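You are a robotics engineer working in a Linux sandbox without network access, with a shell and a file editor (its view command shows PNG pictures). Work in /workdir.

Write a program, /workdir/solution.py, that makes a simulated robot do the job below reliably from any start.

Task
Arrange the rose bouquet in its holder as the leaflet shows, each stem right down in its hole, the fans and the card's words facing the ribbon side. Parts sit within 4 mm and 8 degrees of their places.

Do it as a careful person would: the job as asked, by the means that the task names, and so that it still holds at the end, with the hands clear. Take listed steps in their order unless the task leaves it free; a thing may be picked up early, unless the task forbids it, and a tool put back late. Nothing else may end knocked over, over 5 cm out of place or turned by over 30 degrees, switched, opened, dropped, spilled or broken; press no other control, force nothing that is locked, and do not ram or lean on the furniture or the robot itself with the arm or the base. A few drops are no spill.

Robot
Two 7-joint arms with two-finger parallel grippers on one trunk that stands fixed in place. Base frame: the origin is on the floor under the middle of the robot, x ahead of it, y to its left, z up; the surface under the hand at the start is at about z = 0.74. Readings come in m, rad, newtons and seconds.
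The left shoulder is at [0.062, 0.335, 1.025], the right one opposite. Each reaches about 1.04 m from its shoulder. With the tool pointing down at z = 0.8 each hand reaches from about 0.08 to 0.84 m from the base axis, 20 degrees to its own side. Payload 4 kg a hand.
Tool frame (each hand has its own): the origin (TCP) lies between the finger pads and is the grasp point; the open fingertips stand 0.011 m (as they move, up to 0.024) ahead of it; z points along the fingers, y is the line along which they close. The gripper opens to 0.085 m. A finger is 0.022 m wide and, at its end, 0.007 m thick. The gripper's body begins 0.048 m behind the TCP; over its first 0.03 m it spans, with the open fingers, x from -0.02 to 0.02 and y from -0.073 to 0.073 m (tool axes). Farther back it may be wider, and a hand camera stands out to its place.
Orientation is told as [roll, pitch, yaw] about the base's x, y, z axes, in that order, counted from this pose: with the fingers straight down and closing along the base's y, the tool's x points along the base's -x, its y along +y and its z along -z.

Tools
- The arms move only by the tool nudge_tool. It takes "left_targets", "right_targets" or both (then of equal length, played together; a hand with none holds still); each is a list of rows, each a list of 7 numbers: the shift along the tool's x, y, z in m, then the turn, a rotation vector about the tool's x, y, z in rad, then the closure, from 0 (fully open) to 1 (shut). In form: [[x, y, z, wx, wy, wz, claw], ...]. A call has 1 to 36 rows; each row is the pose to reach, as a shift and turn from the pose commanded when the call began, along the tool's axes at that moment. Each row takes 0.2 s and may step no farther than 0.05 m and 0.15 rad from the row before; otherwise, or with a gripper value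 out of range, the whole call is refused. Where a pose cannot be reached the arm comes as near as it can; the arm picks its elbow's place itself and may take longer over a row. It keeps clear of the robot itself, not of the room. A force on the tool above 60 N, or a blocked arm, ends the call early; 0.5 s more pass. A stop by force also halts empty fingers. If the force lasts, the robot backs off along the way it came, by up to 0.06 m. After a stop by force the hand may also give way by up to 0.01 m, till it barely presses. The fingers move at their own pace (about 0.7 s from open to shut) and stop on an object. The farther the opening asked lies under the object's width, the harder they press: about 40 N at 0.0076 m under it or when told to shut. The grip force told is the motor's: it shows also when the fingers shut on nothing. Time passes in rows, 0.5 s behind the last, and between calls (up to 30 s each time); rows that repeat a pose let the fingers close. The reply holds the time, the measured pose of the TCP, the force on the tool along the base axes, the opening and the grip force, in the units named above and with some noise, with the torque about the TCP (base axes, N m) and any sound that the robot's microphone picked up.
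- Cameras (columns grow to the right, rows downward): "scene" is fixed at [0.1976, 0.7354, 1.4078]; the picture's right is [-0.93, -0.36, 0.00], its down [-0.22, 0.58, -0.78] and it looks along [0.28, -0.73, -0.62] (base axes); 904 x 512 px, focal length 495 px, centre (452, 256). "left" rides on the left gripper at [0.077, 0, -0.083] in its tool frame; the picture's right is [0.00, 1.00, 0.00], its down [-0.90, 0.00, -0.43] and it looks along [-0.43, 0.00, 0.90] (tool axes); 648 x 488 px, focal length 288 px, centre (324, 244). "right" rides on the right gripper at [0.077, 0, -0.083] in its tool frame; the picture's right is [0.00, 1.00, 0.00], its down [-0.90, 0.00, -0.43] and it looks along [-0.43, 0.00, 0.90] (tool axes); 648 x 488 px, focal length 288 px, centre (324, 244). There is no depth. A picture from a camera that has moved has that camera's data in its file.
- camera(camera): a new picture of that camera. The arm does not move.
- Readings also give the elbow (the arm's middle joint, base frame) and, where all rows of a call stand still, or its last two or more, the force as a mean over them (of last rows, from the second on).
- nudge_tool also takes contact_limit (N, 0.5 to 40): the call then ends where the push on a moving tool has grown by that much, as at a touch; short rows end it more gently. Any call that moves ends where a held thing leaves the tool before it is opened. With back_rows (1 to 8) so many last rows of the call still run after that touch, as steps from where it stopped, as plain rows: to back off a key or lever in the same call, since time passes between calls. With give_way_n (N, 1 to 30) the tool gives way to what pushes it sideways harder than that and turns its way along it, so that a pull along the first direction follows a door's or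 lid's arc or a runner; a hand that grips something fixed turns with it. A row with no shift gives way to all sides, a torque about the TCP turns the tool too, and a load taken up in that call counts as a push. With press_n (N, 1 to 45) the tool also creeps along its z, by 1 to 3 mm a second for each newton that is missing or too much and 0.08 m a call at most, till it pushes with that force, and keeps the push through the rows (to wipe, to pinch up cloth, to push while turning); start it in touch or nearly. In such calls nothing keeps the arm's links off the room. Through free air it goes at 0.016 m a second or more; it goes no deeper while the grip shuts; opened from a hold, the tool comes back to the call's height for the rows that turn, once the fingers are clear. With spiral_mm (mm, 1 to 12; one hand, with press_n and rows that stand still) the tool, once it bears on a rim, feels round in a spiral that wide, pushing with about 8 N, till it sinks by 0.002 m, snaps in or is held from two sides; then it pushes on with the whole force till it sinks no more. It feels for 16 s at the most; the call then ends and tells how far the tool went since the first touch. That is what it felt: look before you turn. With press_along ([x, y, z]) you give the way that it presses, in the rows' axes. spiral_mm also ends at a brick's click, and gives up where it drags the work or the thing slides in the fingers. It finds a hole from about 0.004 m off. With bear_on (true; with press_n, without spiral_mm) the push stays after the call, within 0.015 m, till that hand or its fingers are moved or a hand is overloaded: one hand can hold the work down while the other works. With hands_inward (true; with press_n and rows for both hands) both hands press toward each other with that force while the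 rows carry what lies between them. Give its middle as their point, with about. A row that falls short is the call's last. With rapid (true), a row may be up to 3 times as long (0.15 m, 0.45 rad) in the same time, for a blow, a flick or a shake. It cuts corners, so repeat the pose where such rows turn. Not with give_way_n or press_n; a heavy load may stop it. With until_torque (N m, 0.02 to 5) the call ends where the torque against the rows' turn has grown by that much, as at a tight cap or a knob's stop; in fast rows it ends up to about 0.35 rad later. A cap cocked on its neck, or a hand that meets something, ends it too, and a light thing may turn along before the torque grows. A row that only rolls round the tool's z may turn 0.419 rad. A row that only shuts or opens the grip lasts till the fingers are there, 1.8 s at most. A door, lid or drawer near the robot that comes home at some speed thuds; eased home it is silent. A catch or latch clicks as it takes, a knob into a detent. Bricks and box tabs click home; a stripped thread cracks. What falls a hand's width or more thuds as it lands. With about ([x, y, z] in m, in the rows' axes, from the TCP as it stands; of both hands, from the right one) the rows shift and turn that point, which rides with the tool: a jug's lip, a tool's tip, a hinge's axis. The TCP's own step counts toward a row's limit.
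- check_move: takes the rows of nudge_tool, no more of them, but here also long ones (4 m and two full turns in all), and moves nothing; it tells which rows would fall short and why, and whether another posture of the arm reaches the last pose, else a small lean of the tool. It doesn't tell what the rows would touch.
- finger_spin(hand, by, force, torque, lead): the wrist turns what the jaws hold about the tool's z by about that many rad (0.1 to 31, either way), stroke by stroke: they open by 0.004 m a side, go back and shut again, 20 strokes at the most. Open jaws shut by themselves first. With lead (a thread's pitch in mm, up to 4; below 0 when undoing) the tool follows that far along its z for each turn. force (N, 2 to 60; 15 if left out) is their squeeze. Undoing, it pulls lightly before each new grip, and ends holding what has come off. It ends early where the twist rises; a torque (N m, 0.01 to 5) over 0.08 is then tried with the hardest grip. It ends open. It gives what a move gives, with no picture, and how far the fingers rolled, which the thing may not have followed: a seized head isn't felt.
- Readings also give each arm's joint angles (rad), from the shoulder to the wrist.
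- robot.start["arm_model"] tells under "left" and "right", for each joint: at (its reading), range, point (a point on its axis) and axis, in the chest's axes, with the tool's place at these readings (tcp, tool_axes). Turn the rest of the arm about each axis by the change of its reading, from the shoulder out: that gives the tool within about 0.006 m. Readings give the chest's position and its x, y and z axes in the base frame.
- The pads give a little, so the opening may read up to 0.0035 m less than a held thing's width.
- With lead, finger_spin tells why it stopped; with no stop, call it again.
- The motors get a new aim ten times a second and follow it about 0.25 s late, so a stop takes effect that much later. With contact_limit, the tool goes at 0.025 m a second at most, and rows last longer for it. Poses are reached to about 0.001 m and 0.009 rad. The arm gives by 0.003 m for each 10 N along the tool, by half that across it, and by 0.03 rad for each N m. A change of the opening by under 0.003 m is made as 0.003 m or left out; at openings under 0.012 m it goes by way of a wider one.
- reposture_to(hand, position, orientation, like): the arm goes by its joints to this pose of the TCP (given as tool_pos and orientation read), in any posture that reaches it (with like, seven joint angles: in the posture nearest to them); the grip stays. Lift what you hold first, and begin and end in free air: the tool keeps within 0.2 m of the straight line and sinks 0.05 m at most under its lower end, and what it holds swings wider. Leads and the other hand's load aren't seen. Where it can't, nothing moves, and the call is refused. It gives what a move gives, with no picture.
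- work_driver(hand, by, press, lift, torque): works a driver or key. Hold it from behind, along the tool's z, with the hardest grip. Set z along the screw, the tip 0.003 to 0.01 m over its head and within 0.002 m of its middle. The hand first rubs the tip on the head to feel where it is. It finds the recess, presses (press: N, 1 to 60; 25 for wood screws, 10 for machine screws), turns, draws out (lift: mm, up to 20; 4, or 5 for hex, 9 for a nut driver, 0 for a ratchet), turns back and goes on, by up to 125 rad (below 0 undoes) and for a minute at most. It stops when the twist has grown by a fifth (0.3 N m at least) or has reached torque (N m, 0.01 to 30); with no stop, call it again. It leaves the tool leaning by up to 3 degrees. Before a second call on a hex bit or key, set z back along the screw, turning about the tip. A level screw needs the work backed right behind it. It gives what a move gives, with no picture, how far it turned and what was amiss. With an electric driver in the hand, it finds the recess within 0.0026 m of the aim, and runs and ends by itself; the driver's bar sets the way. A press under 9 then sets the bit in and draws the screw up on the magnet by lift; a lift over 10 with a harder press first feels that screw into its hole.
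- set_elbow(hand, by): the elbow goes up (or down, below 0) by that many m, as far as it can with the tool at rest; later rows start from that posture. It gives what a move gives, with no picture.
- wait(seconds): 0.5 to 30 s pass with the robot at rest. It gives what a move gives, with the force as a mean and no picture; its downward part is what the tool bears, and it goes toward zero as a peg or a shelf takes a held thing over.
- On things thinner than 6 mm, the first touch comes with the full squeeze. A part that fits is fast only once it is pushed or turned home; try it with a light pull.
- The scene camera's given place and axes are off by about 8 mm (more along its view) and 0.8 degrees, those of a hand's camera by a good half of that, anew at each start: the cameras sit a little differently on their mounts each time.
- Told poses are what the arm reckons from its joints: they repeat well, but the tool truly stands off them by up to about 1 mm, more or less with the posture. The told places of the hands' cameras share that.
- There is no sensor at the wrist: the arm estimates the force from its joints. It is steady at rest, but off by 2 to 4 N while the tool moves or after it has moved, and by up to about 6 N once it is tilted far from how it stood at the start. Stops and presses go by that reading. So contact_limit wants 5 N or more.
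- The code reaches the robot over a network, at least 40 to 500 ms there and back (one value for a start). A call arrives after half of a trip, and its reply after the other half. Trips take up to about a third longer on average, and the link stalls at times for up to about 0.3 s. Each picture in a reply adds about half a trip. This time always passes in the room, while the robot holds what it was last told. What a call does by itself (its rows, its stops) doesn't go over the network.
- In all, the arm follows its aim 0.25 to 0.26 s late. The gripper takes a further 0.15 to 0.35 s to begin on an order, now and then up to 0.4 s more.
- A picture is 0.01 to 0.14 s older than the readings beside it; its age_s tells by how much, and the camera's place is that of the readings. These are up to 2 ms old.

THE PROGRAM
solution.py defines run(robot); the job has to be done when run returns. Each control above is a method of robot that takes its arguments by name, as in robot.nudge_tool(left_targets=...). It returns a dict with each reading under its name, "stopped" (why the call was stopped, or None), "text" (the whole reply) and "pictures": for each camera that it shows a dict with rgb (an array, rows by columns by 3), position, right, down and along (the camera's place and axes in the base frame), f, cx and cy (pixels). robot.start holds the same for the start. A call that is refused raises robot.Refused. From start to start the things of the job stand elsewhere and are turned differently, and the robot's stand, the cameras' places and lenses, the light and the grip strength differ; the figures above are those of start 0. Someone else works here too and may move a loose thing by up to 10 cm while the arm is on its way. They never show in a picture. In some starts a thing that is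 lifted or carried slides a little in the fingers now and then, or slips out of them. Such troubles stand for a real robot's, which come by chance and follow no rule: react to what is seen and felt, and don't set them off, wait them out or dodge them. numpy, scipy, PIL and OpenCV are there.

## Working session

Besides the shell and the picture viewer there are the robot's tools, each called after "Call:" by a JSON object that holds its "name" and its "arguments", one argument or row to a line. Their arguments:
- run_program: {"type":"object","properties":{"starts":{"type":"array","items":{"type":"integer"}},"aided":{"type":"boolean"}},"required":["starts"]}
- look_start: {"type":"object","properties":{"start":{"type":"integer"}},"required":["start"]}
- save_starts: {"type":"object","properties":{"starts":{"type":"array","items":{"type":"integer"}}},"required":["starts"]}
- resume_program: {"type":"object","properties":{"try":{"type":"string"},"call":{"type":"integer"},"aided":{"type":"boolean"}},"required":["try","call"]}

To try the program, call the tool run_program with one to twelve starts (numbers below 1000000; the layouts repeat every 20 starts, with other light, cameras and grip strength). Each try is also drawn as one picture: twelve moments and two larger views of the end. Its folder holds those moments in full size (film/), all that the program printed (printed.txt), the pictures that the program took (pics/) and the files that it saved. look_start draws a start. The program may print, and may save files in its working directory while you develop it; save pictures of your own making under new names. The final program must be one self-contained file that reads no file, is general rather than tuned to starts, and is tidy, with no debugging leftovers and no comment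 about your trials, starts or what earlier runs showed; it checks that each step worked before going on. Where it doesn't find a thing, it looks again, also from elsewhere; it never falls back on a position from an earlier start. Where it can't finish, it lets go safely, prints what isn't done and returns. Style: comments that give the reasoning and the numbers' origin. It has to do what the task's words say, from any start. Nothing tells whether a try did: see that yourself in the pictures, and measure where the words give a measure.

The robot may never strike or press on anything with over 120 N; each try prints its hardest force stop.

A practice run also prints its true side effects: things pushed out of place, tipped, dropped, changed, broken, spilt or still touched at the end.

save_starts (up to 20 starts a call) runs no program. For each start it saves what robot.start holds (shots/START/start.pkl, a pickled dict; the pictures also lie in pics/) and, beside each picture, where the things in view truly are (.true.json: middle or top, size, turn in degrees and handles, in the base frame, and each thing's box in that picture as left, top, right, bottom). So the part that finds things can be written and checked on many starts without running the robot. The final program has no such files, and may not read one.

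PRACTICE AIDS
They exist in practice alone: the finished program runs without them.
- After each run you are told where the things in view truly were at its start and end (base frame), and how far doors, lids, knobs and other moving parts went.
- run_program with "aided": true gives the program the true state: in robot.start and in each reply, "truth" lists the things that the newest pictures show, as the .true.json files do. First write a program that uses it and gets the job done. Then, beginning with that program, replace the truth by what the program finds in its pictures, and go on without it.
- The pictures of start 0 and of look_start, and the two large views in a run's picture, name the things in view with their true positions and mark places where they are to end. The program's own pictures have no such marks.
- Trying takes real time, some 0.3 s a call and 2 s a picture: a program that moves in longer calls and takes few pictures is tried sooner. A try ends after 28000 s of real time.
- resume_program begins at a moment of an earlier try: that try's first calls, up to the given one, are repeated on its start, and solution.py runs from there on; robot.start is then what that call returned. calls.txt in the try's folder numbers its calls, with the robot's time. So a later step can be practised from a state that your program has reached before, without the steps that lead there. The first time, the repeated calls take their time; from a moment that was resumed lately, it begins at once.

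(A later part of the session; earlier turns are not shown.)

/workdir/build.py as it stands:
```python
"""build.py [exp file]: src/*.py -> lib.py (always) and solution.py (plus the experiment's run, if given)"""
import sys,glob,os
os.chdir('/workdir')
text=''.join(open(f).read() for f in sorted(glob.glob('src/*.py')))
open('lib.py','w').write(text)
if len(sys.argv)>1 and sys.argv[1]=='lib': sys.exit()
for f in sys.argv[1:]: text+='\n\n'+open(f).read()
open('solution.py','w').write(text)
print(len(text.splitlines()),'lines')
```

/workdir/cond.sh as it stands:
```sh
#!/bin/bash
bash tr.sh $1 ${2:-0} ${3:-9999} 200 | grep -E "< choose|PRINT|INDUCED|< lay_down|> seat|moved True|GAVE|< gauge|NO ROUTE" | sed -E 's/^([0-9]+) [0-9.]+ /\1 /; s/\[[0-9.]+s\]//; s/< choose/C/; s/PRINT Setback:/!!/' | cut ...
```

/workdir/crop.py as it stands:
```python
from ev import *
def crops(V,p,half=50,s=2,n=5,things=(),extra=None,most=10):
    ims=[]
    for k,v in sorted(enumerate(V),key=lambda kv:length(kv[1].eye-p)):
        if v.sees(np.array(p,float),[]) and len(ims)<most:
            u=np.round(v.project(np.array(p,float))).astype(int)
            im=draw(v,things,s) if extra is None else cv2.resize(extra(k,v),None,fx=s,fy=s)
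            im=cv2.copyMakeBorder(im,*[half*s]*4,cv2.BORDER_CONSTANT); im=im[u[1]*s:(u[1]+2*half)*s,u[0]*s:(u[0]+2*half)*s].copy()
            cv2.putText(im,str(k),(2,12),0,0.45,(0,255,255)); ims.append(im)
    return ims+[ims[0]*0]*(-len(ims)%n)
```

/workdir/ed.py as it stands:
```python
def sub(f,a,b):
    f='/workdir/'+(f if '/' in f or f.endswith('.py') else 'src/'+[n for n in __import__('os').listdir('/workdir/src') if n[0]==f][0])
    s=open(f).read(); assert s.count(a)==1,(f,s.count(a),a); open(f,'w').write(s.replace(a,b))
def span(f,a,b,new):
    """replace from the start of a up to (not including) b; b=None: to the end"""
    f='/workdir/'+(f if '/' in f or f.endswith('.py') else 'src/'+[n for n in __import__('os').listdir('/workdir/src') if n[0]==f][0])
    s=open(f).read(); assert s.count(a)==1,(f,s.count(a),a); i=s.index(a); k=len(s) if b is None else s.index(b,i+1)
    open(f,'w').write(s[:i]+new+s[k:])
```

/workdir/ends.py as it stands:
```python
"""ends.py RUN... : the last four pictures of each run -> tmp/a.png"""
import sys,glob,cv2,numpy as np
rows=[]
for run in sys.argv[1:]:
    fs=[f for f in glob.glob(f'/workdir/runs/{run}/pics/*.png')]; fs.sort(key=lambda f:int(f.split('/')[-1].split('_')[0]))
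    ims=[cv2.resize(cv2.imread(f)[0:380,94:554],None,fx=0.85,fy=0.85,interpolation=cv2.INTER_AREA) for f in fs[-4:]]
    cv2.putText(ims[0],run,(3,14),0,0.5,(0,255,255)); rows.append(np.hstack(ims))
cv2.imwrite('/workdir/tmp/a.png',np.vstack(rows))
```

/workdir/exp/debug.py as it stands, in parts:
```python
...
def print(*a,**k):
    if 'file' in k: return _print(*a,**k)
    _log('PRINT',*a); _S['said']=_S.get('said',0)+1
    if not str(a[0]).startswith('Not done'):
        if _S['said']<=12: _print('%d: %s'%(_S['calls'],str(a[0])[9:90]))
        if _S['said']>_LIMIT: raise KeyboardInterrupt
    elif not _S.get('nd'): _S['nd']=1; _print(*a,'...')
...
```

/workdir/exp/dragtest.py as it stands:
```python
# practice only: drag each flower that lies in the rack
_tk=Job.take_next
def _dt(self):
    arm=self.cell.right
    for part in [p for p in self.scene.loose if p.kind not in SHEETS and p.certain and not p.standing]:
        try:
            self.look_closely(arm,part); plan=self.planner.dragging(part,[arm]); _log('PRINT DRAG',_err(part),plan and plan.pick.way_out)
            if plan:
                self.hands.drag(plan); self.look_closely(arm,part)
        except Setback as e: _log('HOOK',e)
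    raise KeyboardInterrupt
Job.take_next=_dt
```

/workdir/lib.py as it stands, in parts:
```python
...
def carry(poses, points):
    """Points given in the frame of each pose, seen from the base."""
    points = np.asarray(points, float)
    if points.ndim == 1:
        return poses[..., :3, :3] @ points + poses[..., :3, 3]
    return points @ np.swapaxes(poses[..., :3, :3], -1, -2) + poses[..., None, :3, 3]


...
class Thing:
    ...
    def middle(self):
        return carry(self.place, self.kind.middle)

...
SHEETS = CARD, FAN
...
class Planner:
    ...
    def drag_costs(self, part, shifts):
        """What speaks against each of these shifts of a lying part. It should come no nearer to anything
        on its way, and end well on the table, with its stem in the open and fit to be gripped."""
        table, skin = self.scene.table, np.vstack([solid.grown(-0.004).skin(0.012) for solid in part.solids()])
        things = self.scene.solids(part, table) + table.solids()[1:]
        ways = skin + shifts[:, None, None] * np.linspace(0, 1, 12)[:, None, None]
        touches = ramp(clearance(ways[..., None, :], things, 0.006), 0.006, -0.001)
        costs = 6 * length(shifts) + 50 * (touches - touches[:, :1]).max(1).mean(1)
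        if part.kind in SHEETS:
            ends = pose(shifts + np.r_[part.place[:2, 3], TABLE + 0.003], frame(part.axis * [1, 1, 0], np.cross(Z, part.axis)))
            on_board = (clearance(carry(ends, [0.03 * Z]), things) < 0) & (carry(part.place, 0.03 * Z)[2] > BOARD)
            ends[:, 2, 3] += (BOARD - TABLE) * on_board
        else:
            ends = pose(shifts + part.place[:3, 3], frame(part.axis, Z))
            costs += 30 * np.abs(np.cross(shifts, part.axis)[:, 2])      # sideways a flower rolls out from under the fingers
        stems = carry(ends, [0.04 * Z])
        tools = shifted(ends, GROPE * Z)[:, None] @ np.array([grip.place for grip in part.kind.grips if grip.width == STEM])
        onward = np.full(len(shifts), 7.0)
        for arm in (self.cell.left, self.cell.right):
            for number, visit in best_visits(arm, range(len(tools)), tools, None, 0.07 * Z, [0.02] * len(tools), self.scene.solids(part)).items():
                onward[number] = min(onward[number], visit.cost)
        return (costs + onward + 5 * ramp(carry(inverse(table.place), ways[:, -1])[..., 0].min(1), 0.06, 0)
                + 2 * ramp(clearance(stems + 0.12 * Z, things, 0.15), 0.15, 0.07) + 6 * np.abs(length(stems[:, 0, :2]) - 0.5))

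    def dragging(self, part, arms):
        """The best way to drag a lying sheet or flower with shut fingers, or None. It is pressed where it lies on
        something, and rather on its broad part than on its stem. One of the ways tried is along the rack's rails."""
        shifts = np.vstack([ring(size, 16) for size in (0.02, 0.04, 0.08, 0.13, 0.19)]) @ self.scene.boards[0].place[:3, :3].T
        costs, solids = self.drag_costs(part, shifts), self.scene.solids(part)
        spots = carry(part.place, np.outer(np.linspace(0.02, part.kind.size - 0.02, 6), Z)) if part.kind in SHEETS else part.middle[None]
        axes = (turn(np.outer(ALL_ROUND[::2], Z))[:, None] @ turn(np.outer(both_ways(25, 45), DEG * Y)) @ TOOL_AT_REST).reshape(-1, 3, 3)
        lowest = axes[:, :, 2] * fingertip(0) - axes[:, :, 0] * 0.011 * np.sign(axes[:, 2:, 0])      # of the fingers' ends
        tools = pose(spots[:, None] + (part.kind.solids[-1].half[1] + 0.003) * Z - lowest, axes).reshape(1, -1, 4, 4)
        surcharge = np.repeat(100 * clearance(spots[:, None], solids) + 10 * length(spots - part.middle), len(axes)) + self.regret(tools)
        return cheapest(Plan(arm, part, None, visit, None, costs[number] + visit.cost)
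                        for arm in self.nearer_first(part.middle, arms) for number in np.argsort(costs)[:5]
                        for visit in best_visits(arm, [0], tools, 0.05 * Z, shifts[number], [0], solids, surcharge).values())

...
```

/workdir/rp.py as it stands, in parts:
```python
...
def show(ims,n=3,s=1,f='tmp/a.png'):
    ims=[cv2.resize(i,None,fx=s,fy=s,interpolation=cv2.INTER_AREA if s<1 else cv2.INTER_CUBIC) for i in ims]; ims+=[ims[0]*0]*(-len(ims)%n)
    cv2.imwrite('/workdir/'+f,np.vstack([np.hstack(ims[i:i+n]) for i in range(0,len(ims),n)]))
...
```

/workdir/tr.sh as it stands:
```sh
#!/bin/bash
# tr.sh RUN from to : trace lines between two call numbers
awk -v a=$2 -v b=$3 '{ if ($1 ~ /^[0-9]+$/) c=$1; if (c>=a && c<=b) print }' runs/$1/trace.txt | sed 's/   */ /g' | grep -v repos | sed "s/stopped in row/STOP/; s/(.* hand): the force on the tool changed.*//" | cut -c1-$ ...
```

```bash
cd /workdir && cat > tmp/e5.py <<'EOF'
import sys; sys.path.insert(0,'/workdir')
from ed import *
sub('h','''            costs += 30 * np.abs(np.cross(shifts, part.axis)[:, 2])      # sideways a flower rolls out from under the fingers
''','''            # Sideways a flower rolls out from under the fingers; head first, they catch behind its head.
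            costs += 30 * np.abs(np.cross(shifts, part.axis)[:, 2]) + 2 * (shifts @ part.axis < 0)
''')
sub('h','''        spots = carry(part.place, np.outer(np.linspace(0.02, part.kind.size - 0.02, 6), Z)) if part.kind in SHEETS else part.middle[None]
''','''        spots = carry(part.place, np.outer(np.linspace(0.12, 0.88, 6) if part.kind in SHEETS else [0.55], part.kind.size * Z))
''')
sub('h','''        """The best way to drag a lying sheet or flower with shut fingers, or None. It is pressed where it lies on
        something, and rather on its broad part than on its stem. One of the ways tried is along the rack's rails."""''',
'''        """The best way to drag a lying sheet or flower with shut fingers, or None. A sheet is pressed where it lies
        on something, and rather not on its stick. One of the ways tried is along the rack's rails."""''')
EOF
python3 tmp/e5.py && sed -i 's/if p.kind not in SHEETS and/if p.kind in ROSES and/; s/    for part in \[p/    for part in 2*[p/' exp/dragtest.py && python3 build.py exp/debug.py exp/restore.py exp/dragtest.py
```

```text
2738 lines
```

Call:
{"name": "resume_program", "arguments": {
  "try": "028_start158",
  "call": 850,
  "aided": true
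}}

```text
start 158: the program ran to its end; ended at 1699 s after 70 calls; force stops 0; side effects: none; picture: runs/032_start158/film.png
truly, at the start (base frame, m): bouquet holder middle [0.447, -0.082, 0.775], turned -180.0 degrees; low foam strip middle [0.279, 0.297, 0.77], turned -85.0 degrees; medium foam strip middle [0.365, 0.201, 0.78], turned -88.0 degrees; tall foam strip middle [0.439, 0.203, 0.79], turned -88.0 degrees; short rose middle [0.322, -0.233, 0.756], turned 168.0 degrees; short rose middle [0.301, -0.389, 0.802], turned -88.0 degrees; short rose middle [0.304, -0.467, 0.802], turned -88.0 degrees; short rose middle [0.378, -0.254, 0.757], turned 48.0 degrees; short rose middle [0.379, -0.385, 0.802], turned -89.0 degrees; short rose middle [0.368, -0.434, 0.801], turned 167.0 degrees; short rose middle [0.456, -0.308, 0.802], turned -88.0 degrees; short rose middle [0.458, -0.386, 0.802], turned -88.0 degrees; short rose middle [0.575, -0.626, 0.755], turned 97.0 degrees; eucalyptus sprig middle [0.518, -0.219, 0.755], turned 119.0 degrees; eucalyptus sprig middle [0.554, -0.275, 0.763], turned -164.0 degrees; card pick middle [0.534, -0.462, 0.828], turned -88.0 degrees
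truly, at the end (base frame, m): bouquet holder middle [0.447, -0.082, 0.775], turned -180.0 degrees; low foam strip middle [0.446, -0.025, 0.768], turned 1.0 degrees; medium foam strip middle [0.446, -0.074, 0.778], turned 0.0 degrees; tall foam strip middle [0.448, -0.124, 0.788], turned 0.0 degrees; short rose middle [0.393, -0.025, 0.808], turned 55.0 degrees; short rose middle [0.497, -0.026, 0.808], turned -50.0 degrees; short rose middle [0.419, -0.075, 0.828], turned -95.0 degrees; short rose middle [0.473, -0.073, 0.828], turned 8.0 degrees; short rose middle [0.448, -0.024, 0.808], turned -126.0 degrees; short rose middle [0.351, -0.398, 0.763], turned -158.0 degrees; short rose middle [0.369, -0.076, 0.828], turned -49.0 degrees; short rose middle [0.525, -0.075, 0.828], turned -89.0 degrees; short rose middle [0.401, -0.124, 0.848], turned -84.0 degrees; eucalyptus sprig middle [0.554, -0.275, 0.763], turned -164.0 degrees; card pick middle [0.533, -0.463, 0.828], turned -88.0 degrees; pleated fan middle [0.501, 0.259, 0.845], turned -89.0 degrees
ABORTED
real 57 cpu 12 pics 18
```

```bash
cd /workdir && bash tr.sh 032_start158 0 9999 170 | grep -vE "moved (fans|rack moved False)|take_stock|still_there" | head -40; ls runs/032_start158/film | head -20
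```

```text
 0 0.0 > look_closely right red r@[ 0.35 -0.396 0.765] t81 s0.90
 red r@[ 0.35 -0.397 0.766] t80 s0.91 err[-0.7 1.3 3. ] tt83 [0.3s]
 12 1598.1 PRINT DRAG red r@[ 0.35 -0.397 0.766] t80 s0.91 err[-0.7 1.3 3. ] tt83 [ 0.0023 -0.08 -0. ]
 12 1598.1 > drag red rose [ 0.349 -0.3917 0.8173] [-0.4226 0. -0.9063]
 13 1603.4 r nudge [ 0.3418 -0.4096 0.9302] F [-1. 0.2 -1.2] w0.0 g34 
 20 1613.9 r nudge 6.0 [ 0.3485 -0.3921 0.822 ] F [-0.4 0.6 -1.1] w0.0 g34 
 21 1616.7 r nudge 6.0 [ 0.3493 -0.3922 0.8093] F [-1.1 0.9 0. ] w0.0 g34 STOP 10 
 23 1622.6 > look_closely right red r@[ 0.353 -0.477 0.766] t80 s0.00 err[ 1.6 -78.7 3. ] tt83
 red r@[ 0.35 -0.396 0.768] t81 s0.81 err[-1.4 2.3 4.6] tt83 [0.3s]
 35 1639.7 > look_closely right red r@[ 0.35 -0.396 0.768] t81 s0.81 err[-1.4 2.3 4.6] tt83
 red r@[ 0.35 -0.396 0.767] t79 s0.89 err[-0.9 1.7 3.7] tt83 [0.3s]
 47 1656.8 PRINT DRAG red r@[ 0.35 -0.396 0.767] t79 s0.89 err[-0.9 1.7 3.7] tt83 [ 0.0023 -0.08 -0. ]
 47 1656.8 > drag red rose [ 0.3486 -0.3916 0.818 ] [-0.2113 0.366 -0.9063]
 55 1672.9 r nudge 6.0 [ 0.3486 -0.3914 0.8232] F [-1.6 0.5 -0.1] w0.0 g34 
 56 1675.9 r nudge 6.0 [ 0.3493 -0.3919 0.8094] F [-1.5 -0.1 0.7] w0.0 g34 STOP 11 
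 58 1681.6 > look_closely right red r@[ 0.352 -0.476 0.767] t79 s0.00 err[ 1.3 -78.3 3.7] tt83
 red r@[ 0.349 -0.395 0.766] t82 s0.83 err[-1.6 2.9 3.3] tt83 [0.3s]
00_1577s.png
01_1577s.png
02_1577s.png
03_1661s.png
04_1661s.png
05_1661s.png
06_1661s.png
07_1661s.png
08_1661s.png
09_1699s.png
10_1699s.png
11_1699s.png
```

```bash
cd /workdir && python3 build.py exp/debug.py && cp -r src tmp/src_b033
```

```text
2711 lines
```

Call:
{"name": "run_program", "arguments": {
  "starts": [178,161,163,164,165,166]
}}

```text
start 178: the program ran to its end; ended at 2742 s after 1502 calls; force stops 0; side effects: none; picture: runs/033_start178/film.png
truly, at the start (base frame, m): bouquet holder middle [0.447, -0.082, 0.775], turned -180.0 degrees; low foam strip middle [0.279, 0.297, 0.77], turned -85.0 degrees; medium foam strip middle [0.365, 0.201, 0.78], turned -88.0 degrees; tall foam strip middle [0.439, 0.203, 0.79], turned -88.0 degrees; short rose middle [0.322, -0.233, 0.756], turned 168.0 degrees; short rose middle [0.301, -0.389, 0.802], turned -88.0 degrees; short rose middle [0.304, -0.467, 0.802], turned -88.0 degrees; short rose middle [0.378, -0.254, 0.757], turned 48.0 degrees; short rose middle [0.379, -0.385, 0.802], turned -89.0 degrees; short rose middle [0.368, -0.434, 0.801], turned 167.0 degrees; short rose middle [0.456, -0.308, 0.802], turned -88.0 degrees; short rose middle [0.458, -0.386, 0.802], turned -88.0 degrees; short rose middle [0.575, -0.626, 0.755], turned 97.0 degrees; eucalyptus sprig middle [0.518, -0.219, 0.755], turned 119.0 degrees; eucalyptus sprig middle [0.554, -0.275, 0.763], turned -164.0 degrees; card pick middle [0.534, -0.462, 0.828], turned -88.0 degrees
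truly, at the end (base frame, m): bouquet holder middle [0.447, -0.082, 0.775], turned -180.0 degrees; low foam strip middle [0.447, -0.025, 0.768], turned 0.0 degrees; medium foam strip middle [0.448, -0.074, 0.778], turned 0.0 degrees; tall foam strip middle [0.448, -0.124, 0.788], turned 0.0 degrees; short rose middle [0.499, -0.026, 0.808], turned -117.0 degrees; short rose middle [0.394, -0.026, 0.808], turned -31.0 degrees; short rose middle [0.423, -0.075, 0.828], turned -34.0 degrees; short rose middle [0.473, -0.074, 0.828], turned 37.0 degrees; short rose middle [0.448, -0.026, 0.808], turned -102.0 degrees; short rose middle [0.401, -0.123, 0.848], turned 32.0 degrees; short rose middle [0.371, -0.073, 0.828], turned -38.0 degrees; short rose middle [0.527, -0.072, 0.828], turned -89.0 degrees; short rose middle [0.495, -0.123, 0.848], turned -126.0 degrees; eucalyptus sprig middle [0.536, -0.126, 0.873], turned -7.0 degrees; eucalyptus sprig middle [0.356, -0.122, 0.873], turned 103.0 degrees; card pick middle [0.45, -0.122, 0.874], turned -180.0 degrees
156: the medium strip is no longer where it was seen
937: the red rose is no longer in the right hand
real 1474 cpu 332 pics 290

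start 161: the program ran to its end; ended at 2692 s after 1513 calls; force stops 0; side effects: none; picture: runs/033_start161/film.png
truly, at the start (base frame, m): bouquet holder middle [0.532, -0.079, 0.775], turned -110.0 degrees; low foam strip middle [0.388, 0.252, 0.77], turned -104.0 degrees; medium foam strip middle [0.459, 0.234, 0.78], turned -104.0 degrees; tall foam strip middle [0.531, 0.216, 0.79], turned -104.0 degrees; short rose middle [0.361, -0.294, 0.757], turned -156.0 degrees; short rose middle [0.399, -0.41, 0.802], turned -87.0 degrees; short rose middle [0.421, -0.478, 0.787], turned 126.0 degrees; short rose middle [0.466, -0.289, 0.766], turned 67.0 degrees; short rose middle [0.508, -0.363, 0.785], turned 6.0 degrees; short rose middle [0.534, -0.468, 0.783], turned -52.0 degrees; short rose middle [0.576, -0.232, 0.758], turned -35.0 degrees; short rose middle [0.558, -0.4, 0.802], turned -85.0 degrees; short rose middle [0.561, -0.481, 0.802], turned -87.0 degrees; eucalyptus sprig middle [0.623, -0.255, 0.755], turned 92.0 degrees; eucalyptus sprig middle [0.692, -0.304, 0.755], turned -27.0 degrees; card pick middle [0.633, -0.477, 0.828], turned -87.0 degrees
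truly, at the end (base frame, m): bouquet holder middle [0.532, -0.079, 0.775], turned -110.0 degrees; low foam strip middle [0.478, -0.06, 0.768], turned 70.0 degrees; medium foam strip middle [0.524, -0.075, 0.778], turned 70.0 degrees; tall foam strip middle [0.569, -0.092, 0.788], turned 70.0 degrees; short rose middle [0.496, -0.012, 0.808], turned -143.0 degrees; short rose middle [0.461, -0.11, 0.808], turned -45.0 degrees; short rose middle [0.516, -0.099, 0.828], turned 23.0 degrees; short rose middle [0.477, -0.06, 0.808], turned -177.0 degrees; short rose middle [0.531, -0.051, 0.828], turned 35.0 degrees; short rose middle [0.554, -0.137, 0.848], turned 28.0 degrees; short rose middle [0.584, -0.05, 0.848], turned 13.0 degrees; short rose middle [0.549, -0.002, 0.828], turned -44.0 degrees; short rose middle [0.495, -0.149, 0.828], turned -91.0 degrees; eucalyptus sprig middle [0.535, -0.178, 0.873], turned -38.0 degrees; eucalyptus sprig middle [0.6, -0.005, 0.873], turned -25.0 degrees; card pick middle [0.572, -0.091, 0.874], turned -110.0 degrees
real 1601 cpu 470 pics 295

start 163: the program ran to its end; ended at 2387 s after 1433 calls; force stops 0; side effects: none; picture: runs/033_start163/film.png
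truly, at the start (base frame, m): bouquet holder middle [0.544, -0.001, 0.775], turned -175.0 degrees; low foam strip middle [0.446, 0.253, 0.77], turned -87.0 degrees; medium foam strip middle [0.52, 0.257, 0.78], turned -87.0 degrees; tall foam strip middle [0.594, 0.26, 0.79], turned -87.0 degrees; short rose middle [0.412, -0.189, 0.756], turned -45.0 degrees; short rose middle [0.45, -0.28, 0.802], turned -90.0 degrees; short rose middle [0.53, -0.481, 0.755], turned -31.0 degrees; short rose middle [0.489, -0.21, 0.768], turned 159.0 degrees; short rose middle [0.527, -0.28, 0.802], turned -90.0 degrees; short rose middle [0.527, -0.358, 0.802], turned -90.0 degrees; short rose middle [0.62, -0.173, 0.763], turned 97.0 degrees; short rose middle [0.604, -0.281, 0.802], turned -90.0 degrees; short rose middle [0.643, -0.398, 0.763], turned -180.0 degrees; eucalyptus sprig middle [0.726, -0.133, 0.755], turned 8.0 degrees; eucalyptus sprig middle [0.731, -0.356, 0.755], turned 19.0 degrees; card pick middle [0.676, -0.359, 0.828], turned -90.0 degrees
truly, at the end (base frame, m): bouquet holder middle [0.544, -0.001, 0.775], turned -175.0 degrees; low foam strip middle [0.54, 0.057, 0.768], turned 5.0 degrees; medium foam strip middle [0.545, 0.007, 0.778], turned 6.0 degrees; tall foam strip middle [0.549, -0.042, 0.788], turned 6.0 degrees; short rose middle [0.489, 0.051, 0.808], turned -167.0 degrees; short rose middle [0.591, 0.061, 0.808], turned -55.0 degrees; short rose middle [0.517, 0.005, 0.828], turned -152.0 degrees; short rose middle [0.569, 0.01, 0.828], turned 15.0 degrees; short rose middle [0.541, 0.056, 0.808], turned -66.0 degrees; short rose middle [0.465, 0.0, 0.828], turned -44.0 degrees; short rose middle [0.594, -0.039, 0.848], turned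 -154.0 degrees; short rose middle [0.621, 0.017, 0.828], turned -102.0 degrees; short rose middle [0.502, -0.045, 0.848], turned 27.0 degrees; eucalyptus sprig middle [0.636, -0.031, 0.873], turned -49.0 degrees; eucalyptus sprig middle [0.457, -0.049, 0.873], turned 104.0 degrees; card pick middle [0.551, -0.044, 0.874], turned -175.0 degrees
961: the eucalyptus sprig in hole 1 of the back row can't be set in as it is held
real 1307 cpu 272 pics 285

start 164: the program ran to its end; ended at 5409 s after 2665 calls; force stops 0; side effects: none; picture: runs/033_start164/film.png
truly, at the start (base frame, m): bouquet holder middle [0.388, -0.081, 0.775], turned -163.0 degrees; low foam strip middle [0.307, 0.232, 0.77], turned -95.0 degrees; medium foam strip middle [0.381, 0.226, 0.78], turned -95.0 degrees; tall foam strip middle [0.455, 0.219, 0.79], turned -95.0 degrees; short rose middle [0.254, -0.284, 0.755], turned -20.0 degrees; short rose middle [0.3, -0.38, 0.802], turned -90.0 degrees; short rose middle [0.282, -0.508, 0.755], turned 126.0 degrees; short rose middle [0.378, -0.267, 0.768], turned 123.0 degrees; short rose middle [0.377, -0.38, 0.802], turned -90.0 degrees; short rose middle [0.377, -0.458, 0.802], turned -90.0 degrees; short rose middle [0.49, -0.325, 0.763], turned 170.0 degrees; short rose middle [0.453, -0.379, 0.802], turned -90.0 degrees; short rose middle [0.472, -0.513, 0.755], turned 81.0 degrees; eucalyptus sprig middle [0.586, -0.5, 0.755], turned -22.0 degrees; eucalyptus sprig middle [0.532, -0.378, 0.827], turned -90.0 degrees; card pick middle [0.526, -0.46, 0.828], turned -90.0 degrees
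truly, at the end (base frame, m): bouquet holder middle [0.447, -0.045, 0.775], turned -147.0 degrees; low foam strip middle [0.415, 0.002, 0.768], turned 33.0 degrees; medium foam strip middle [0.442, -0.038, 0.778], turned 33.0 degrees; tall foam strip middle [0.468, -0.08, 0.788], turned 33.0 degrees; short rose middle [0.459, 0.033, 0.808], turned -21.0 degrees; short rose middle [0.422, -0.052, 0.828], turned -11.0 degrees; short rose middle [0.465, -0.024, 0.828], turned 116.0 degrees; short rose middle [0.417, 0.002, 0.808], turned -25.0 degrees; short rose middle [0.505, 0.005, 0.828], turned -75.0 degrees; short rose middle [0.507, -0.053, 0.848], turned -77.0 degrees; short rose middle [0.375, -0.082, 0.828], turned -21.0 degrees; short rose middle [0.427, -0.104, 0.848], turned 44.0 degrees; eucalyptus sprig middle [0.396, -0.13, 0.873], turned -147.0 degrees; eucalyptus sprig middle [0.543, -0.034, 0.873], turned -32.0 degrees; card pick middle [0.464, -0.079, 0.874], turned -147.0 degrees; pleated fan middle [0.544, -0.07, 0.872], turned -147.0 degrees
1232: the fan in socket 2 is not to be seen in its place
real 3929 cpu 1870 pics 511

start 165: the program ran to its end; ended at 2561 s after 1360 calls; force stops 0; side effects: none; picture: runs/033_start165/film.png
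truly, at the start (base frame, m): bouquet holder middle [0.495, 0.103, 0.775], turned 7.0 degrees; low foam strip middle [0.32, 0.271, 0.77], turned 85.0 degrees; medium foam strip middle [0.427, 0.353, 0.78], turned -96.0 degrees; tall foam strip middle [0.528, 0.471, 0.789], turned 84.0 degrees; short rose middle [0.311, -0.096, 0.756], turned 98.0 degrees; short rose middle [0.344, -0.231, 0.802], turned -89.0 degrees; short rose middle [0.345, -0.309, 0.802], turned -89.0 degrees; short rose middle [0.419, -0.151, 0.802], turned -89.0 degrees; short rose middle [0.421, -0.231, 0.802], turned -89.0 degrees; short rose middle [0.454, -0.287, 0.764], turned 8.0 degrees; short rose middle [0.497, -0.15, 0.802], turned -89.0 degrees; short rose middle [0.498, -0.227, 0.802], turned -89.0 degrees; short rose middle [0.549, -0.408, 0.755], turned -8.0 degrees; eucalyptus sprig middle [0.558, -0.111, 0.766], turned 49.0 degrees; eucalyptus sprig middle [0.576, -0.227, 0.827], turned -89.0 degrees; card pick middle [0.571, -0.309, 0.828], turned -90.0 degrees
truly, at the end (base frame, m): bouquet holder middle [0.495, 0.103, 0.775], turned 7.0 degrees; low foam strip middle [0.501, 0.047, 0.768], turned -173.0 degrees; medium foam strip middle [0.496, 0.096, 0.778], turned -173.0 degrees; tall foam strip middle [0.491, 0.144, 0.788], turned 7.0 degrees; short rose middle [0.551, 0.054, 0.808], turned 151.0 degrees; short rose middle [0.45, 0.042, 0.808], turned -69.0 degrees; short rose middle [0.5, 0.046, 0.808], turned -59.0 degrees; short rose middle [0.469, 0.094, 0.828], turned 81.0 degrees; short rose middle [0.523, 0.098, 0.828], turned -121.0 degrees; short rose middle [0.446, 0.137, 0.848], turned 87.0 degrees; short rose middle [0.575, 0.106, 0.828], turned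 -81.0 degrees; short rose middle [0.417, 0.085, 0.828], turned -19.0 degrees; short rose middle [0.538, 0.148, 0.848], turned -132.0 degrees; eucalyptus sprig middle [0.577, 0.155, 0.873], turned -128.0 degrees; eucalyptus sprig middle [0.404, 0.135, 0.873], turned -47.0 degrees; card pick middle [0.491, 0.141, 0.874], turned 7.0 degrees
1118: the eucalyptus sprig in hole 5 of the back row did not go down
real 1438 cpu 367 pics 260

start 166: the program ran to its end; ended at 2239 s after 1303 calls; force stops 0; side effects: none; picture: runs/033_start166/film.png
truly, at the start (base frame, m): bouquet holder middle [0.522, -0.076, 0.775], turned -162.0 degrees; low foam strip middle [0.404, 0.219, 0.77], turned -98.0 degrees; medium foam strip middle [0.477, 0.176, 0.78], turned 87.0 degrees; tall foam strip middle [0.551, 0.2, 0.79], turned -98.0 degrees; short rose middle [0.356, -0.302, 0.76], turned -159.0 degrees; short rose middle [0.396, -0.38, 0.802], turned -90.0 degrees; short rose middle [0.369, -0.5, 0.758], turned 50.0 degrees; short rose middle [0.422, -0.301, 0.767], turned 17.0 degrees; short rose middle [0.474, -0.381, 0.802], turned -90.0 degrees; short rose middle [0.492, -0.482, 0.77], turned -2.0 degrees; short rose middle [0.535, -0.258, 0.763], turned -34.0 degrees; short rose middle [0.553, -0.381, 0.802], turned -90.0 degrees; short rose middle [0.552, -0.459, 0.802], turned -90.0 degrees; eucalyptus sprig middle [0.693, -0.284, 0.755], turned -4.0 degrees; eucalyptus sprig middle [0.686, -0.424, 0.755], turned 37.0 degrees; card pick middle [0.626, -0.459, 0.828], turned -90.0 degrees
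truly, at the end (base frame, m): bouquet holder middle [0.522, -0.076, 0.775], turned -162.0 degrees; low foam strip middle [0.505, -0.023, 0.768], turned 18.0 degrees; medium foam strip middle [0.52, -0.07, 0.778], turned -162.0 degrees; tall foam strip middle [0.535, -0.116, 0.788], turned -162.0 degrees; short rose middle [0.555, -0.005, 0.808], turned -93.0 degrees; short rose middle [0.457, -0.037, 0.808], turned -45.0 degrees; short rose middle [0.546, -0.062, 0.828], turned 153.0 degrees; short rose middle [0.496, -0.076, 0.828], turned -35.0 degrees; short rose middle [0.506, -0.023, 0.808], turned -44.0 degrees; short rose middle [0.49, -0.132, 0.848], turned -144.0 degrees; short rose middle [0.578, -0.103, 0.848], turned -119.0 degrees; short rose middle [0.447, -0.095, 0.828], turned -47.0 degrees; short rose middle [0.596, -0.046, 0.828], turned -70.0 degrees; eucalyptus sprig middle [0.618, -0.086, 0.873], turned 128.0 degrees; eucalyptus sprig middle [0.453, -0.146, 0.873], turned 170.0 degrees; card pick middle [0.535, -0.117, 0.874], turned -162.0 degrees
real 1194 cpu 232 pics 252
```

```bash
cd /workdir; bash cond.sh 033_start164 1100 9999 150 | head -48; bash cond.sh 033_start164 0 1100 150 | grep moved; bash cond.sh 033_start164 1100 9999 150 | tail -8; python3 ends.py 033_start178 033_start161 033_start163 033_start164 033_start165 033_start166
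```

```text
1109 C right card@[ 0.526 -0.461 0.828] t3 s0.89 slant 0 w0.002 cost 0.1 -> card in hole 3 of the back row 
1133 < gauge_stem tip [-2. -0.3 -5.3] tilt [0.9 0.1] card@[ 0.507 -0.359 0.945] t1 s0.00 
1133 > seat card in hole 3 of the back row goal [ 0.3999 -0.1204 0.794 ]
1146 C left fan@[0.549 0.155 0.846] t3 s0.95 slant -15 w0.004 cost 0.8 -> fan in socket 2 
1172 C left fan@[0.523 0.267 0.846] t1 s0.86 slant 0 w0.004 cost 1.8 -> fan in socket 2 
1204 < gauge_stem tip [-0.1 0.4 -0.5] tilt [ 0.1 -0.4] fan@[0.566 0.347 1.027] t1 s0.00 
1204 > seat fan in socket 2 goal [ 0.3461 -0.1714 0.775 ]
1221 C right fan@[0.549 0.156 0.846] t3 s0.88 slant 0 w0.004 cost 2.0 -> fan in socket 1 
1232 !! the fan in socket 2 is not to be seen in its place
1298 C left fan@[0.549 0.156 0.846] t3 s0.95 slant 15 w0.004 cost 0.8 -> fan in socket 1 
1316 C left fan@[0.549 0.156 0.846] t2 s0.88 slant -15 w0.004 cost 1.0 -> fan in socket 2 
1345 < gauge_stem tip [0.4 0. 0.1] tilt [0.1 0.1] fan@[0.54 0.236 1.025] t15 s0.00 
1345 > seat fan in socket 2 goal [ 0.3464 -0.1714 0.775 ]
1360 C right fan@[ 0.283 -0.234 0.751] t96 s0.90 DRAG [0.0076 0.0185 0. ] cost 14.9 -> LAY 
1377 C right fan@[ 0.284 -0.238 0.752] t93 s0.91 DRAG [-0.0283 0.0282 0. ] cost 14.0 -> LAY 
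1404 C right fan@[ 0.273 -0.225 0.75 ] t94 s0.90 DRAG [-0.0077 0.0185 0. ] cost 15.2 -> LAY 
1432 C right fan@[ 0.27 -0.217 0.748] t91 s0.89 DRAG [-0.0154 0.0369 0. ] cost 17.9 -> LAY 
1462 C right fan@[ 0.248 -0.183 0.748] t91 s0.67 DRAG [0.02 0. 0. ] cost 20.6 -> LAY 
1490 C right fan@[ 0.248 -0.182 0.749] t89 s0.65 DRAG [0.02 0. 0. ] cost 24.0 -> LAY 
1518 C right fan@[ 0.248 -0.182 0.749] t90 s0.65 DRAG [0.02 0. 0. ] cost 26.5 -> LAY 
1543 C right fan@[ 0.248 -0.181 0.748] t89 s0.64 DRAG [0.02 0. 0. ] cost 29.1 -> LAY 
1571 C right fan@[ 0.247 -0.181 0.749] t90 s0.67 DRAG [ 0.0185 -0.0076 0. ] cost 31.5 -> LAY 
1596 C right fan@[ 0.253 -0.195 0.752] t87 s0.78 DRAG [0.0076 0.0185 0. ] cost 32.9 -> LAY 
1624 C right fan@[ 0.247 -0.181 0.75 ] t88 s0.68 DRAG [0.02 0. 0. ] cost 35.4 -> LAY 
1652 C right fan@[ 0.247 -0.18 0.748] t89 s0.67 DRAG [ 0.0185 -0.0076 0. ] cost 38.9 -> LAY 
1677 C right fan@[ 0.254 -0.199 0.753] t86 s0.80 DRAG [0.0076 0.0185 0. ] cost 40.0 -> LAY 
1708 C right fan@[ 0.249 -0.178 0.75 ] t87 s0.66 DRAG [ 0.0185 -0.0076 0. ] cost 43.0 -> LAY 
1733 C right fan@[ 0.254 -0.193 0.75 ] t89 s0.81 DRAG [0.0076 0.0185 0. ] cost 45.8 -> LAY 
1761 C right fan@[ 0.247 -0.176 0.749] t89 s0.67 DRAG [ 0.0185 -0.0076 0. ] cost 47.8 -> LAY 
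1786 C right fan@[ 0.248 -0.178 0.749] t88 s0.66 DRAG [ 0.0185 -0.0076 0. ] cost 51.4 -> LAY 
1814 C right fan@[ 0.253 -0.194 0.747] t92 s0.82 DRAG [0.0076 0.0185 0. ] cost 53.3 -> LAY 
1842 C right fan@[ 0.251 -0.171 0.748] t89 s0.65 DRAG [ 0.0142 -0.0141 0. ] cost 55.6 -> LAY 
1867 C right fan@[ 0.257 -0.19 0.746] t93 s0.81 DRAG [-0.0185 0.0076 0. ] cost 59.0 -> LAY 
1893 C right fan@[ 0.237 -0.181 0.746] t91 s0.82 DRAG [0.02 0. 0. ] cost 60.0 -> LAY 
1920 C right fan@[ 0.239 -0.193 0.745] t93 s0.71 DRAG [0.0076 0.0185 0. ] cost 62.7 -> LAY 
1945 C right fan@[ 0.247 -0.189 0.747] t86 s0.89 DRAG [0.0185 0.0077 0. ] cost 64.7 -> LAY 
1973 C right fan@[ 0.26 -0.182 0.745] t90 s0.87 DRAG [-0.0185 -0.0077 0. ] cost 68.6 -> LAY 
2001 C right fan@[ 0.242 -0.19 0.744] t90 s0.89 DRAG [0.0185 0.0077 0. ] cost 69.9 -> LAY 
2026 C right fan@[ 0.256 -0.183 0.745] t90 s0.86 DRAG [ 0.0185 -0.0076 0. ] cost 73.3 -> LAY 
2053 C right fan@[ 0.261 -0.188 0.745] t91 s0.87 DRAG [0.02 0. 0. ] cost 77.6 -> LAY 
2080 C right fan@[ 0.275 -0.189 0.745] t91 s0.86 DRAG [-0.0185 -0.0077 0. ] cost 78.0 -> LAY 
2107 C right fan@[ 0.267 -0.194 0.746] t92 s0.89 DRAG [ 0.0185 -0.0076 0. ] cost 81.9 -> LAY 
2133 C right fan@[ 0.267 -0.197 0.745] t91 s0.89 DRAG [ 0.0185 -0.0076 0. ] cost 83.7 -> LAY 
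2158 C right fan@[ 0.274 -0.201 0.746] t92 s0.91 DRAG [ 0.0185 -0.0076 0. ] cost 86.1 -> LAY 
2183 C right fan@[ 0.276 -0.204 0.745] t91 s0.89 DRAG [0.02 0. 0. ] cost 88.2 -> LAY 
2208 C right fan@[ 0.287 -0.205 0.745] t91 s0.88 DRAG [ 0.0185 -0.0076 0. ] cost 90.8 -> LAY 
2238 C right fan@[ 0.287 -0.206 0.745] t91 s0.89 DRAG [ 0.0185 -0.0076 0. ] cost 93.5 -> LAY 
2267 C right fan@[ 0.294 -0.208 0.745] t91 s0.90 DRAG [ 0.0185 -0.0076 0. ] cost 95.7 -> LAY 
2542 < moved rack moved True 0.15 0.59 [ 21.4195 -18.6216] pics [2530, 2533, 2539, 2542] 
2542 C right fan@[ 0.479 -0.216 0.746] t90 s0.92 slant 0 w0.0047 cost 110.9 -> part in the rack 
2552 > seat part in the rack goal [ 0.4727 -0.4005 0.748 ]
2562 C right fan@[ 0.473 -0.401 0.845] t0 s1.00 slant 0 w0.004 cost 1.4 -> fan in socket 1 
2571 < moved holder moved True -0.27 0.47 [58.0671 35.9104] pics [2565, 2568, 2571] 
2589 C right fan@[ 0.477 -0.394 0.845] t5 s0.84 slant 0 w0.004 cost 0.9 -> fan in socket 1 
2613 < gauge_stem tip [ 1.7 0. -0.6] tilt [-0.7 -0.1] fan@[ 0.502 -0.372 1.027] t1 s0.00 
2613 > seat fan in socket 1 goal [ 0.5425 -0.0714 0.775 ]
```

View /workdir/tmp/a.png

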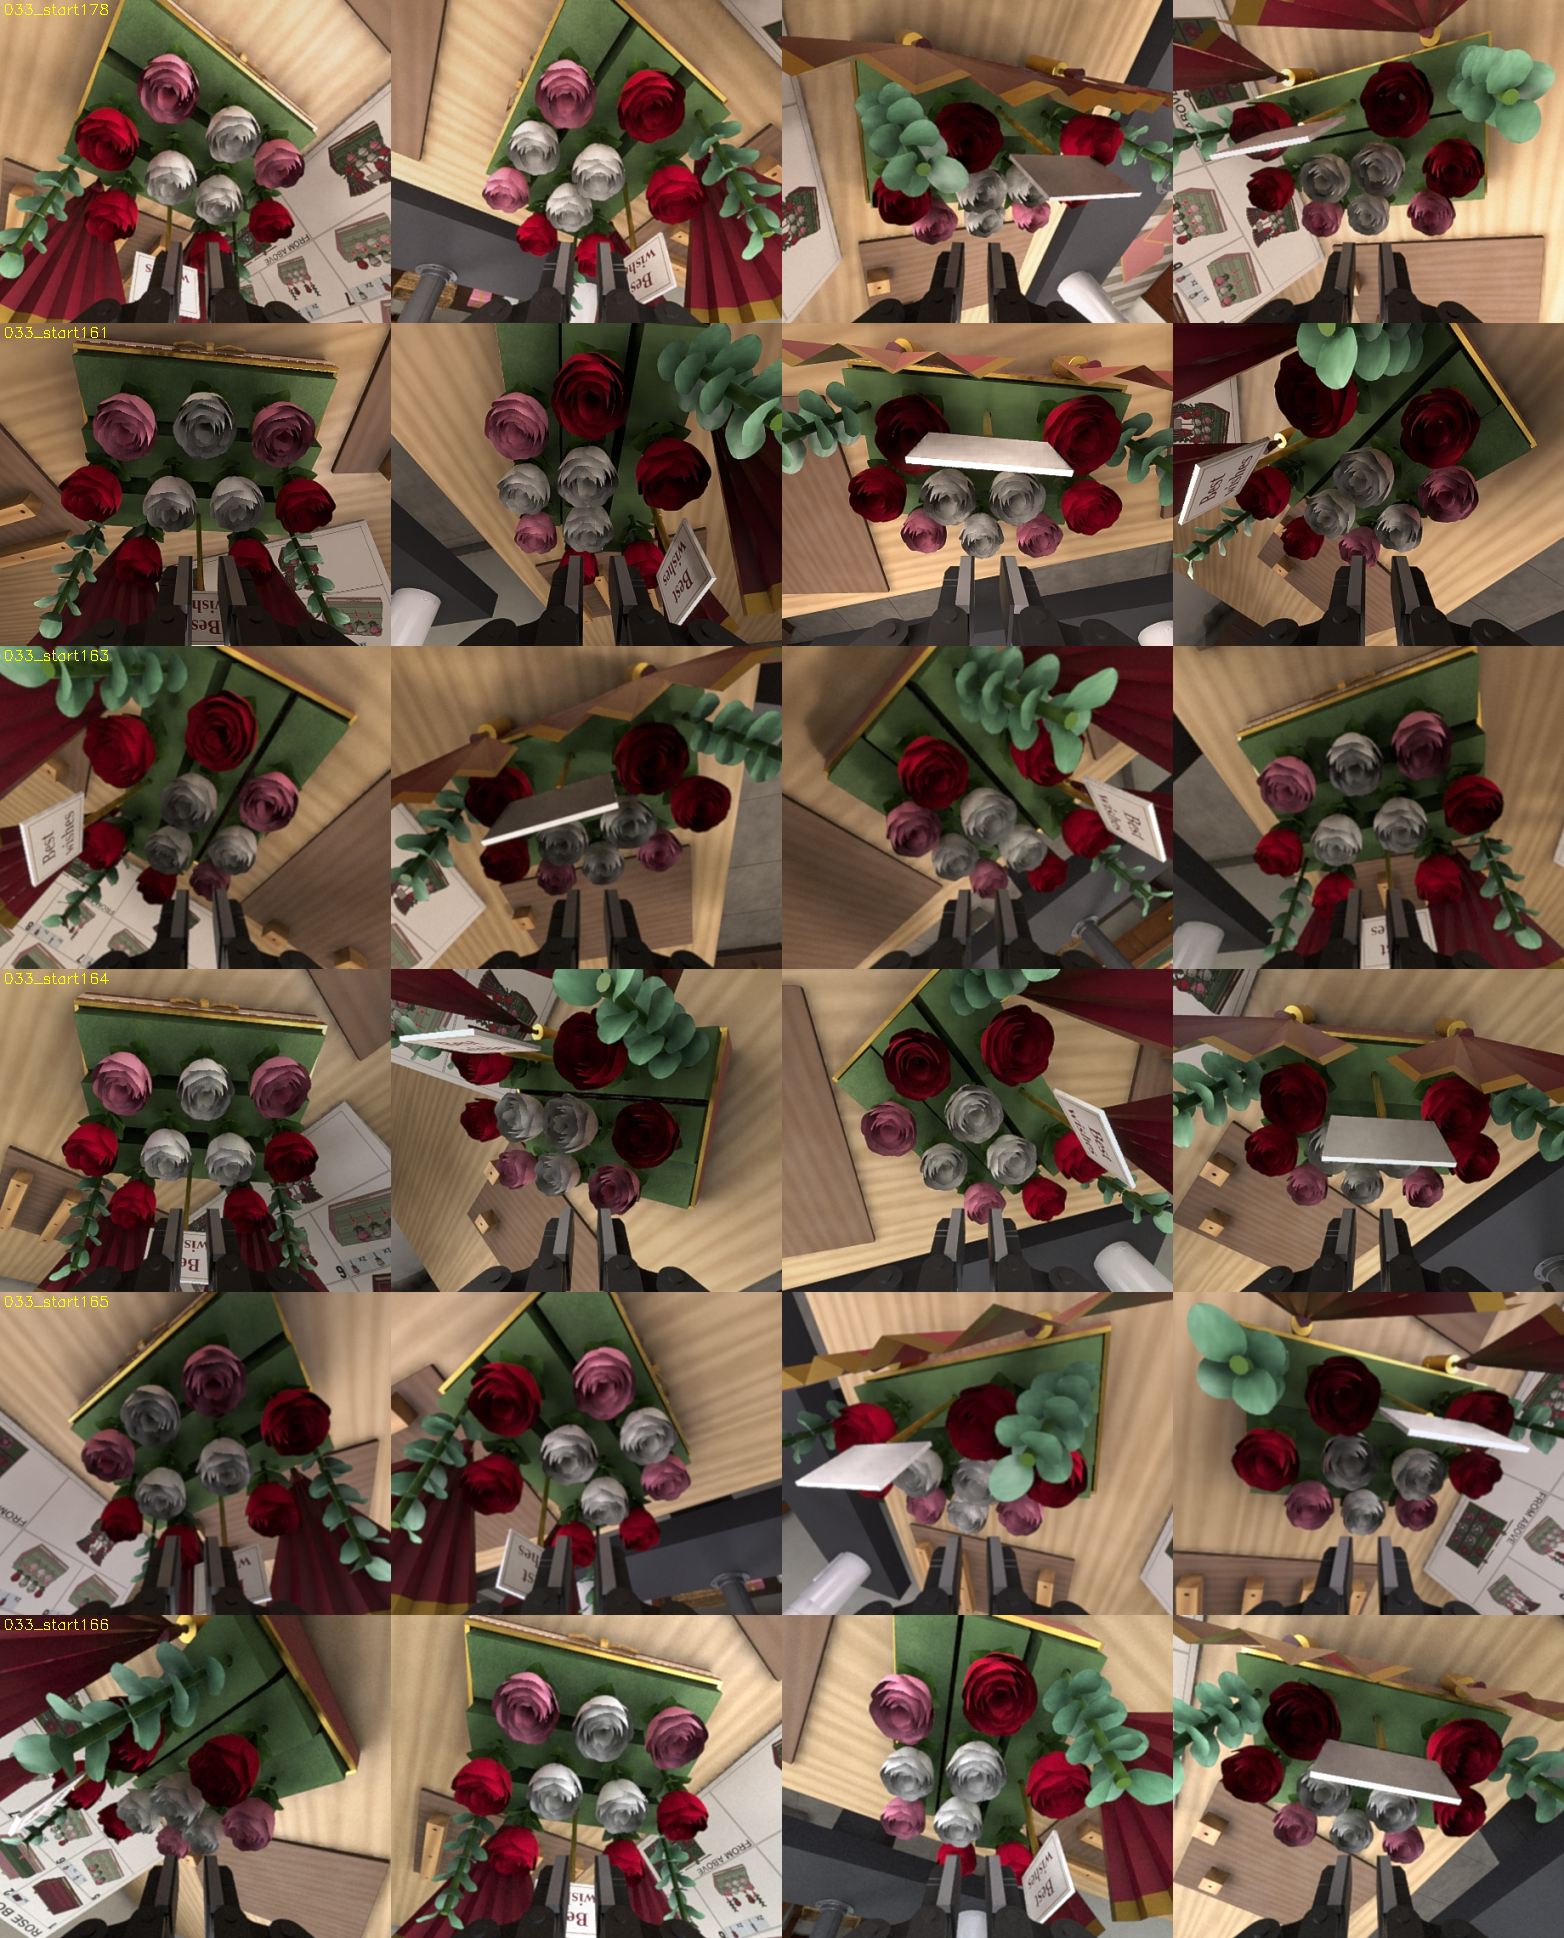

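```bash
cd /workdir && bash tr.sh 033_start164 1204 1235 170 | head -36; bash tr.sh 033_start164 1345 1360 170 | head -16; python3 - <<'EOF'
import sys; sys.path.insert(0,'/workdir')
from crop import *
r=Run('033_start164'); print([c for c in r.snaps if 1195<c<1240 or 1345<c<1410])
cs=[c for c in r.snaps if 1204<c<1235][:4]+[c for c in r.snaps if 1360<c<1380][:4]+[c for c in r.snaps if 1880<c<1894][:2]+[c for c in r.snaps if 2250<c<2270][:2]
ims=[]
for c in cs:
    im=cv2.imread(r.files[r.snaps[c]['n']-1]); cv2.putText(im,str(c),(3,18),0,0.7,(0,255,255),2); ims.append(im)
show(ims,4,0.75)
EOF
```

```text
1204 1975.9 < find_held 0.93 pics [1198, 1200, 1202, 1204] [1.4s]
1204 1975.9 < gauge_stem tip [-0.1 0.4 -0.5] tilt [ 0.1 -0.4] fan@[0.566 0.347 1.027] t1 s0.00 [2.2s]
1204 1975.9 > seat fan in socket 2 goal [ 0.3461 -0.1714 0.775 ]
1213 1991.8 < moved holder moved False 0.44 pics [1213] [0.0s]
1214 1998.5 l nudge 6.0 [ 0.3615 -0.1686 0.9917] F [-1.8 -1.3 0.3] w3.8 g24 
1215 1999.5 l nudge 6.0 [ 0.361 -0.1679 0.9919] F [-1.3 -1.4 0.2] w3.8 g24 
1217 2005.0 l nudge 6.0 [ 0.3617 -0.1672 0.9701] F [ 0. -1.5 -0.4] w3.8 g24 
1218 2009.0 l nudge 7.0 [ 0.3626 -0.1681 0.9469] F [ 0.9 -3.3 0.1] w3.8 g24 STOP 17 
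1219 2010.0 > let_go off [ 0.7 -0. -2.7] mm
1220 2011.5 l nudge [ 0.3611 -0.1683 0.9479] F [-1.6 -3.2 -1.4] w12.8 g0 
1221 2014.5 > choose 1
1221 2014.5 < choose right fan@[0.549 0.156 0.846] t3 s0.88 slant 0 w0.004 cost 2.0 -> fan in socket 1 [0.9s]
1221 2014.5 > inspect right
1232 2028.7 < moved holder moved False 0.54 pics [1226, 1229, 1232] [0.1s]
1232 2028.7 < measure_holes holde@[ 0.388 -0.082 0.775] t0 s0.58 15:[ 0.2 -0. ] [0.1s]
1232 2028.7 ! SETBACK inspect the fan in socket 2 is not to be seen in its place
1232 2028.7 PRINT Setback: the fan in socket 2 is not to be seen in its place
1232 2028.7 > survey_table 
1345 2166.4 < find_held 0.93 pics [1339, 1341, 1343, 1345] [1.1s]
1345 2166.4 < gauge_stem tip [0.4 0. 0.1] tilt [0.1 0.1] fan@[0.54 0.236 1.025] t15 s0.00 [1.8s]
1345 2166.4 > seat fan in socket 2 goal [ 0.3464 -0.1714 0.775 ]
1352 2180.5 < moved holder moved False 0.37 pics [1352] [0.0s]
1353 2187.2 l nudge 6.0 [ 0.3511 -0.17 0.9788] F [-1.9 -2.6 -0.4] w3.8 g24 
1354 2188.2 l nudge 6.0 [ 0.3501 -0.1693 0.979 ] F [-2.1 -2.2 -0.4] w3.8 g24 
1356 2193.7 l nudge 6.0 [ 0.3513 -0.1703 0.958 ] F [-0.4 -1.4 0.1] w3.8 g24 
1357 2197.2 l nudge 7.0 [ 0.3506 -0.1698 0.9399] F [-0.7 -1.5 0.1] w3.8 g24 STOP 15 
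1358 2198.2 > let_go off [-0.1 -0.1 3.9] mm
1359 2199.5 l nudge [ 0.3497 -0.1703 0.9409] F [-1.2 -2.6 -1.2] w12.8 g0 
1360 2202.3 > choose 1
1360 2202.3 < choose right fan@[ 0.283 -0.234 0.751] t96 s0.90 DRAG [0.0076 0.0185 0. ] cost 14.9 -> LAY [12.0s]
1360 2202.3 > look_closely right fan@[ 0.283 -0.234 0.751] t96 s0.90
[1198, 1200, 1202, 1204, 1213, 1226, 1229, 1232, 1235, 1238, 1352, 1363, 1366, 1371, 1377, 1386, 1393, 1396, 1401, 1404]
```

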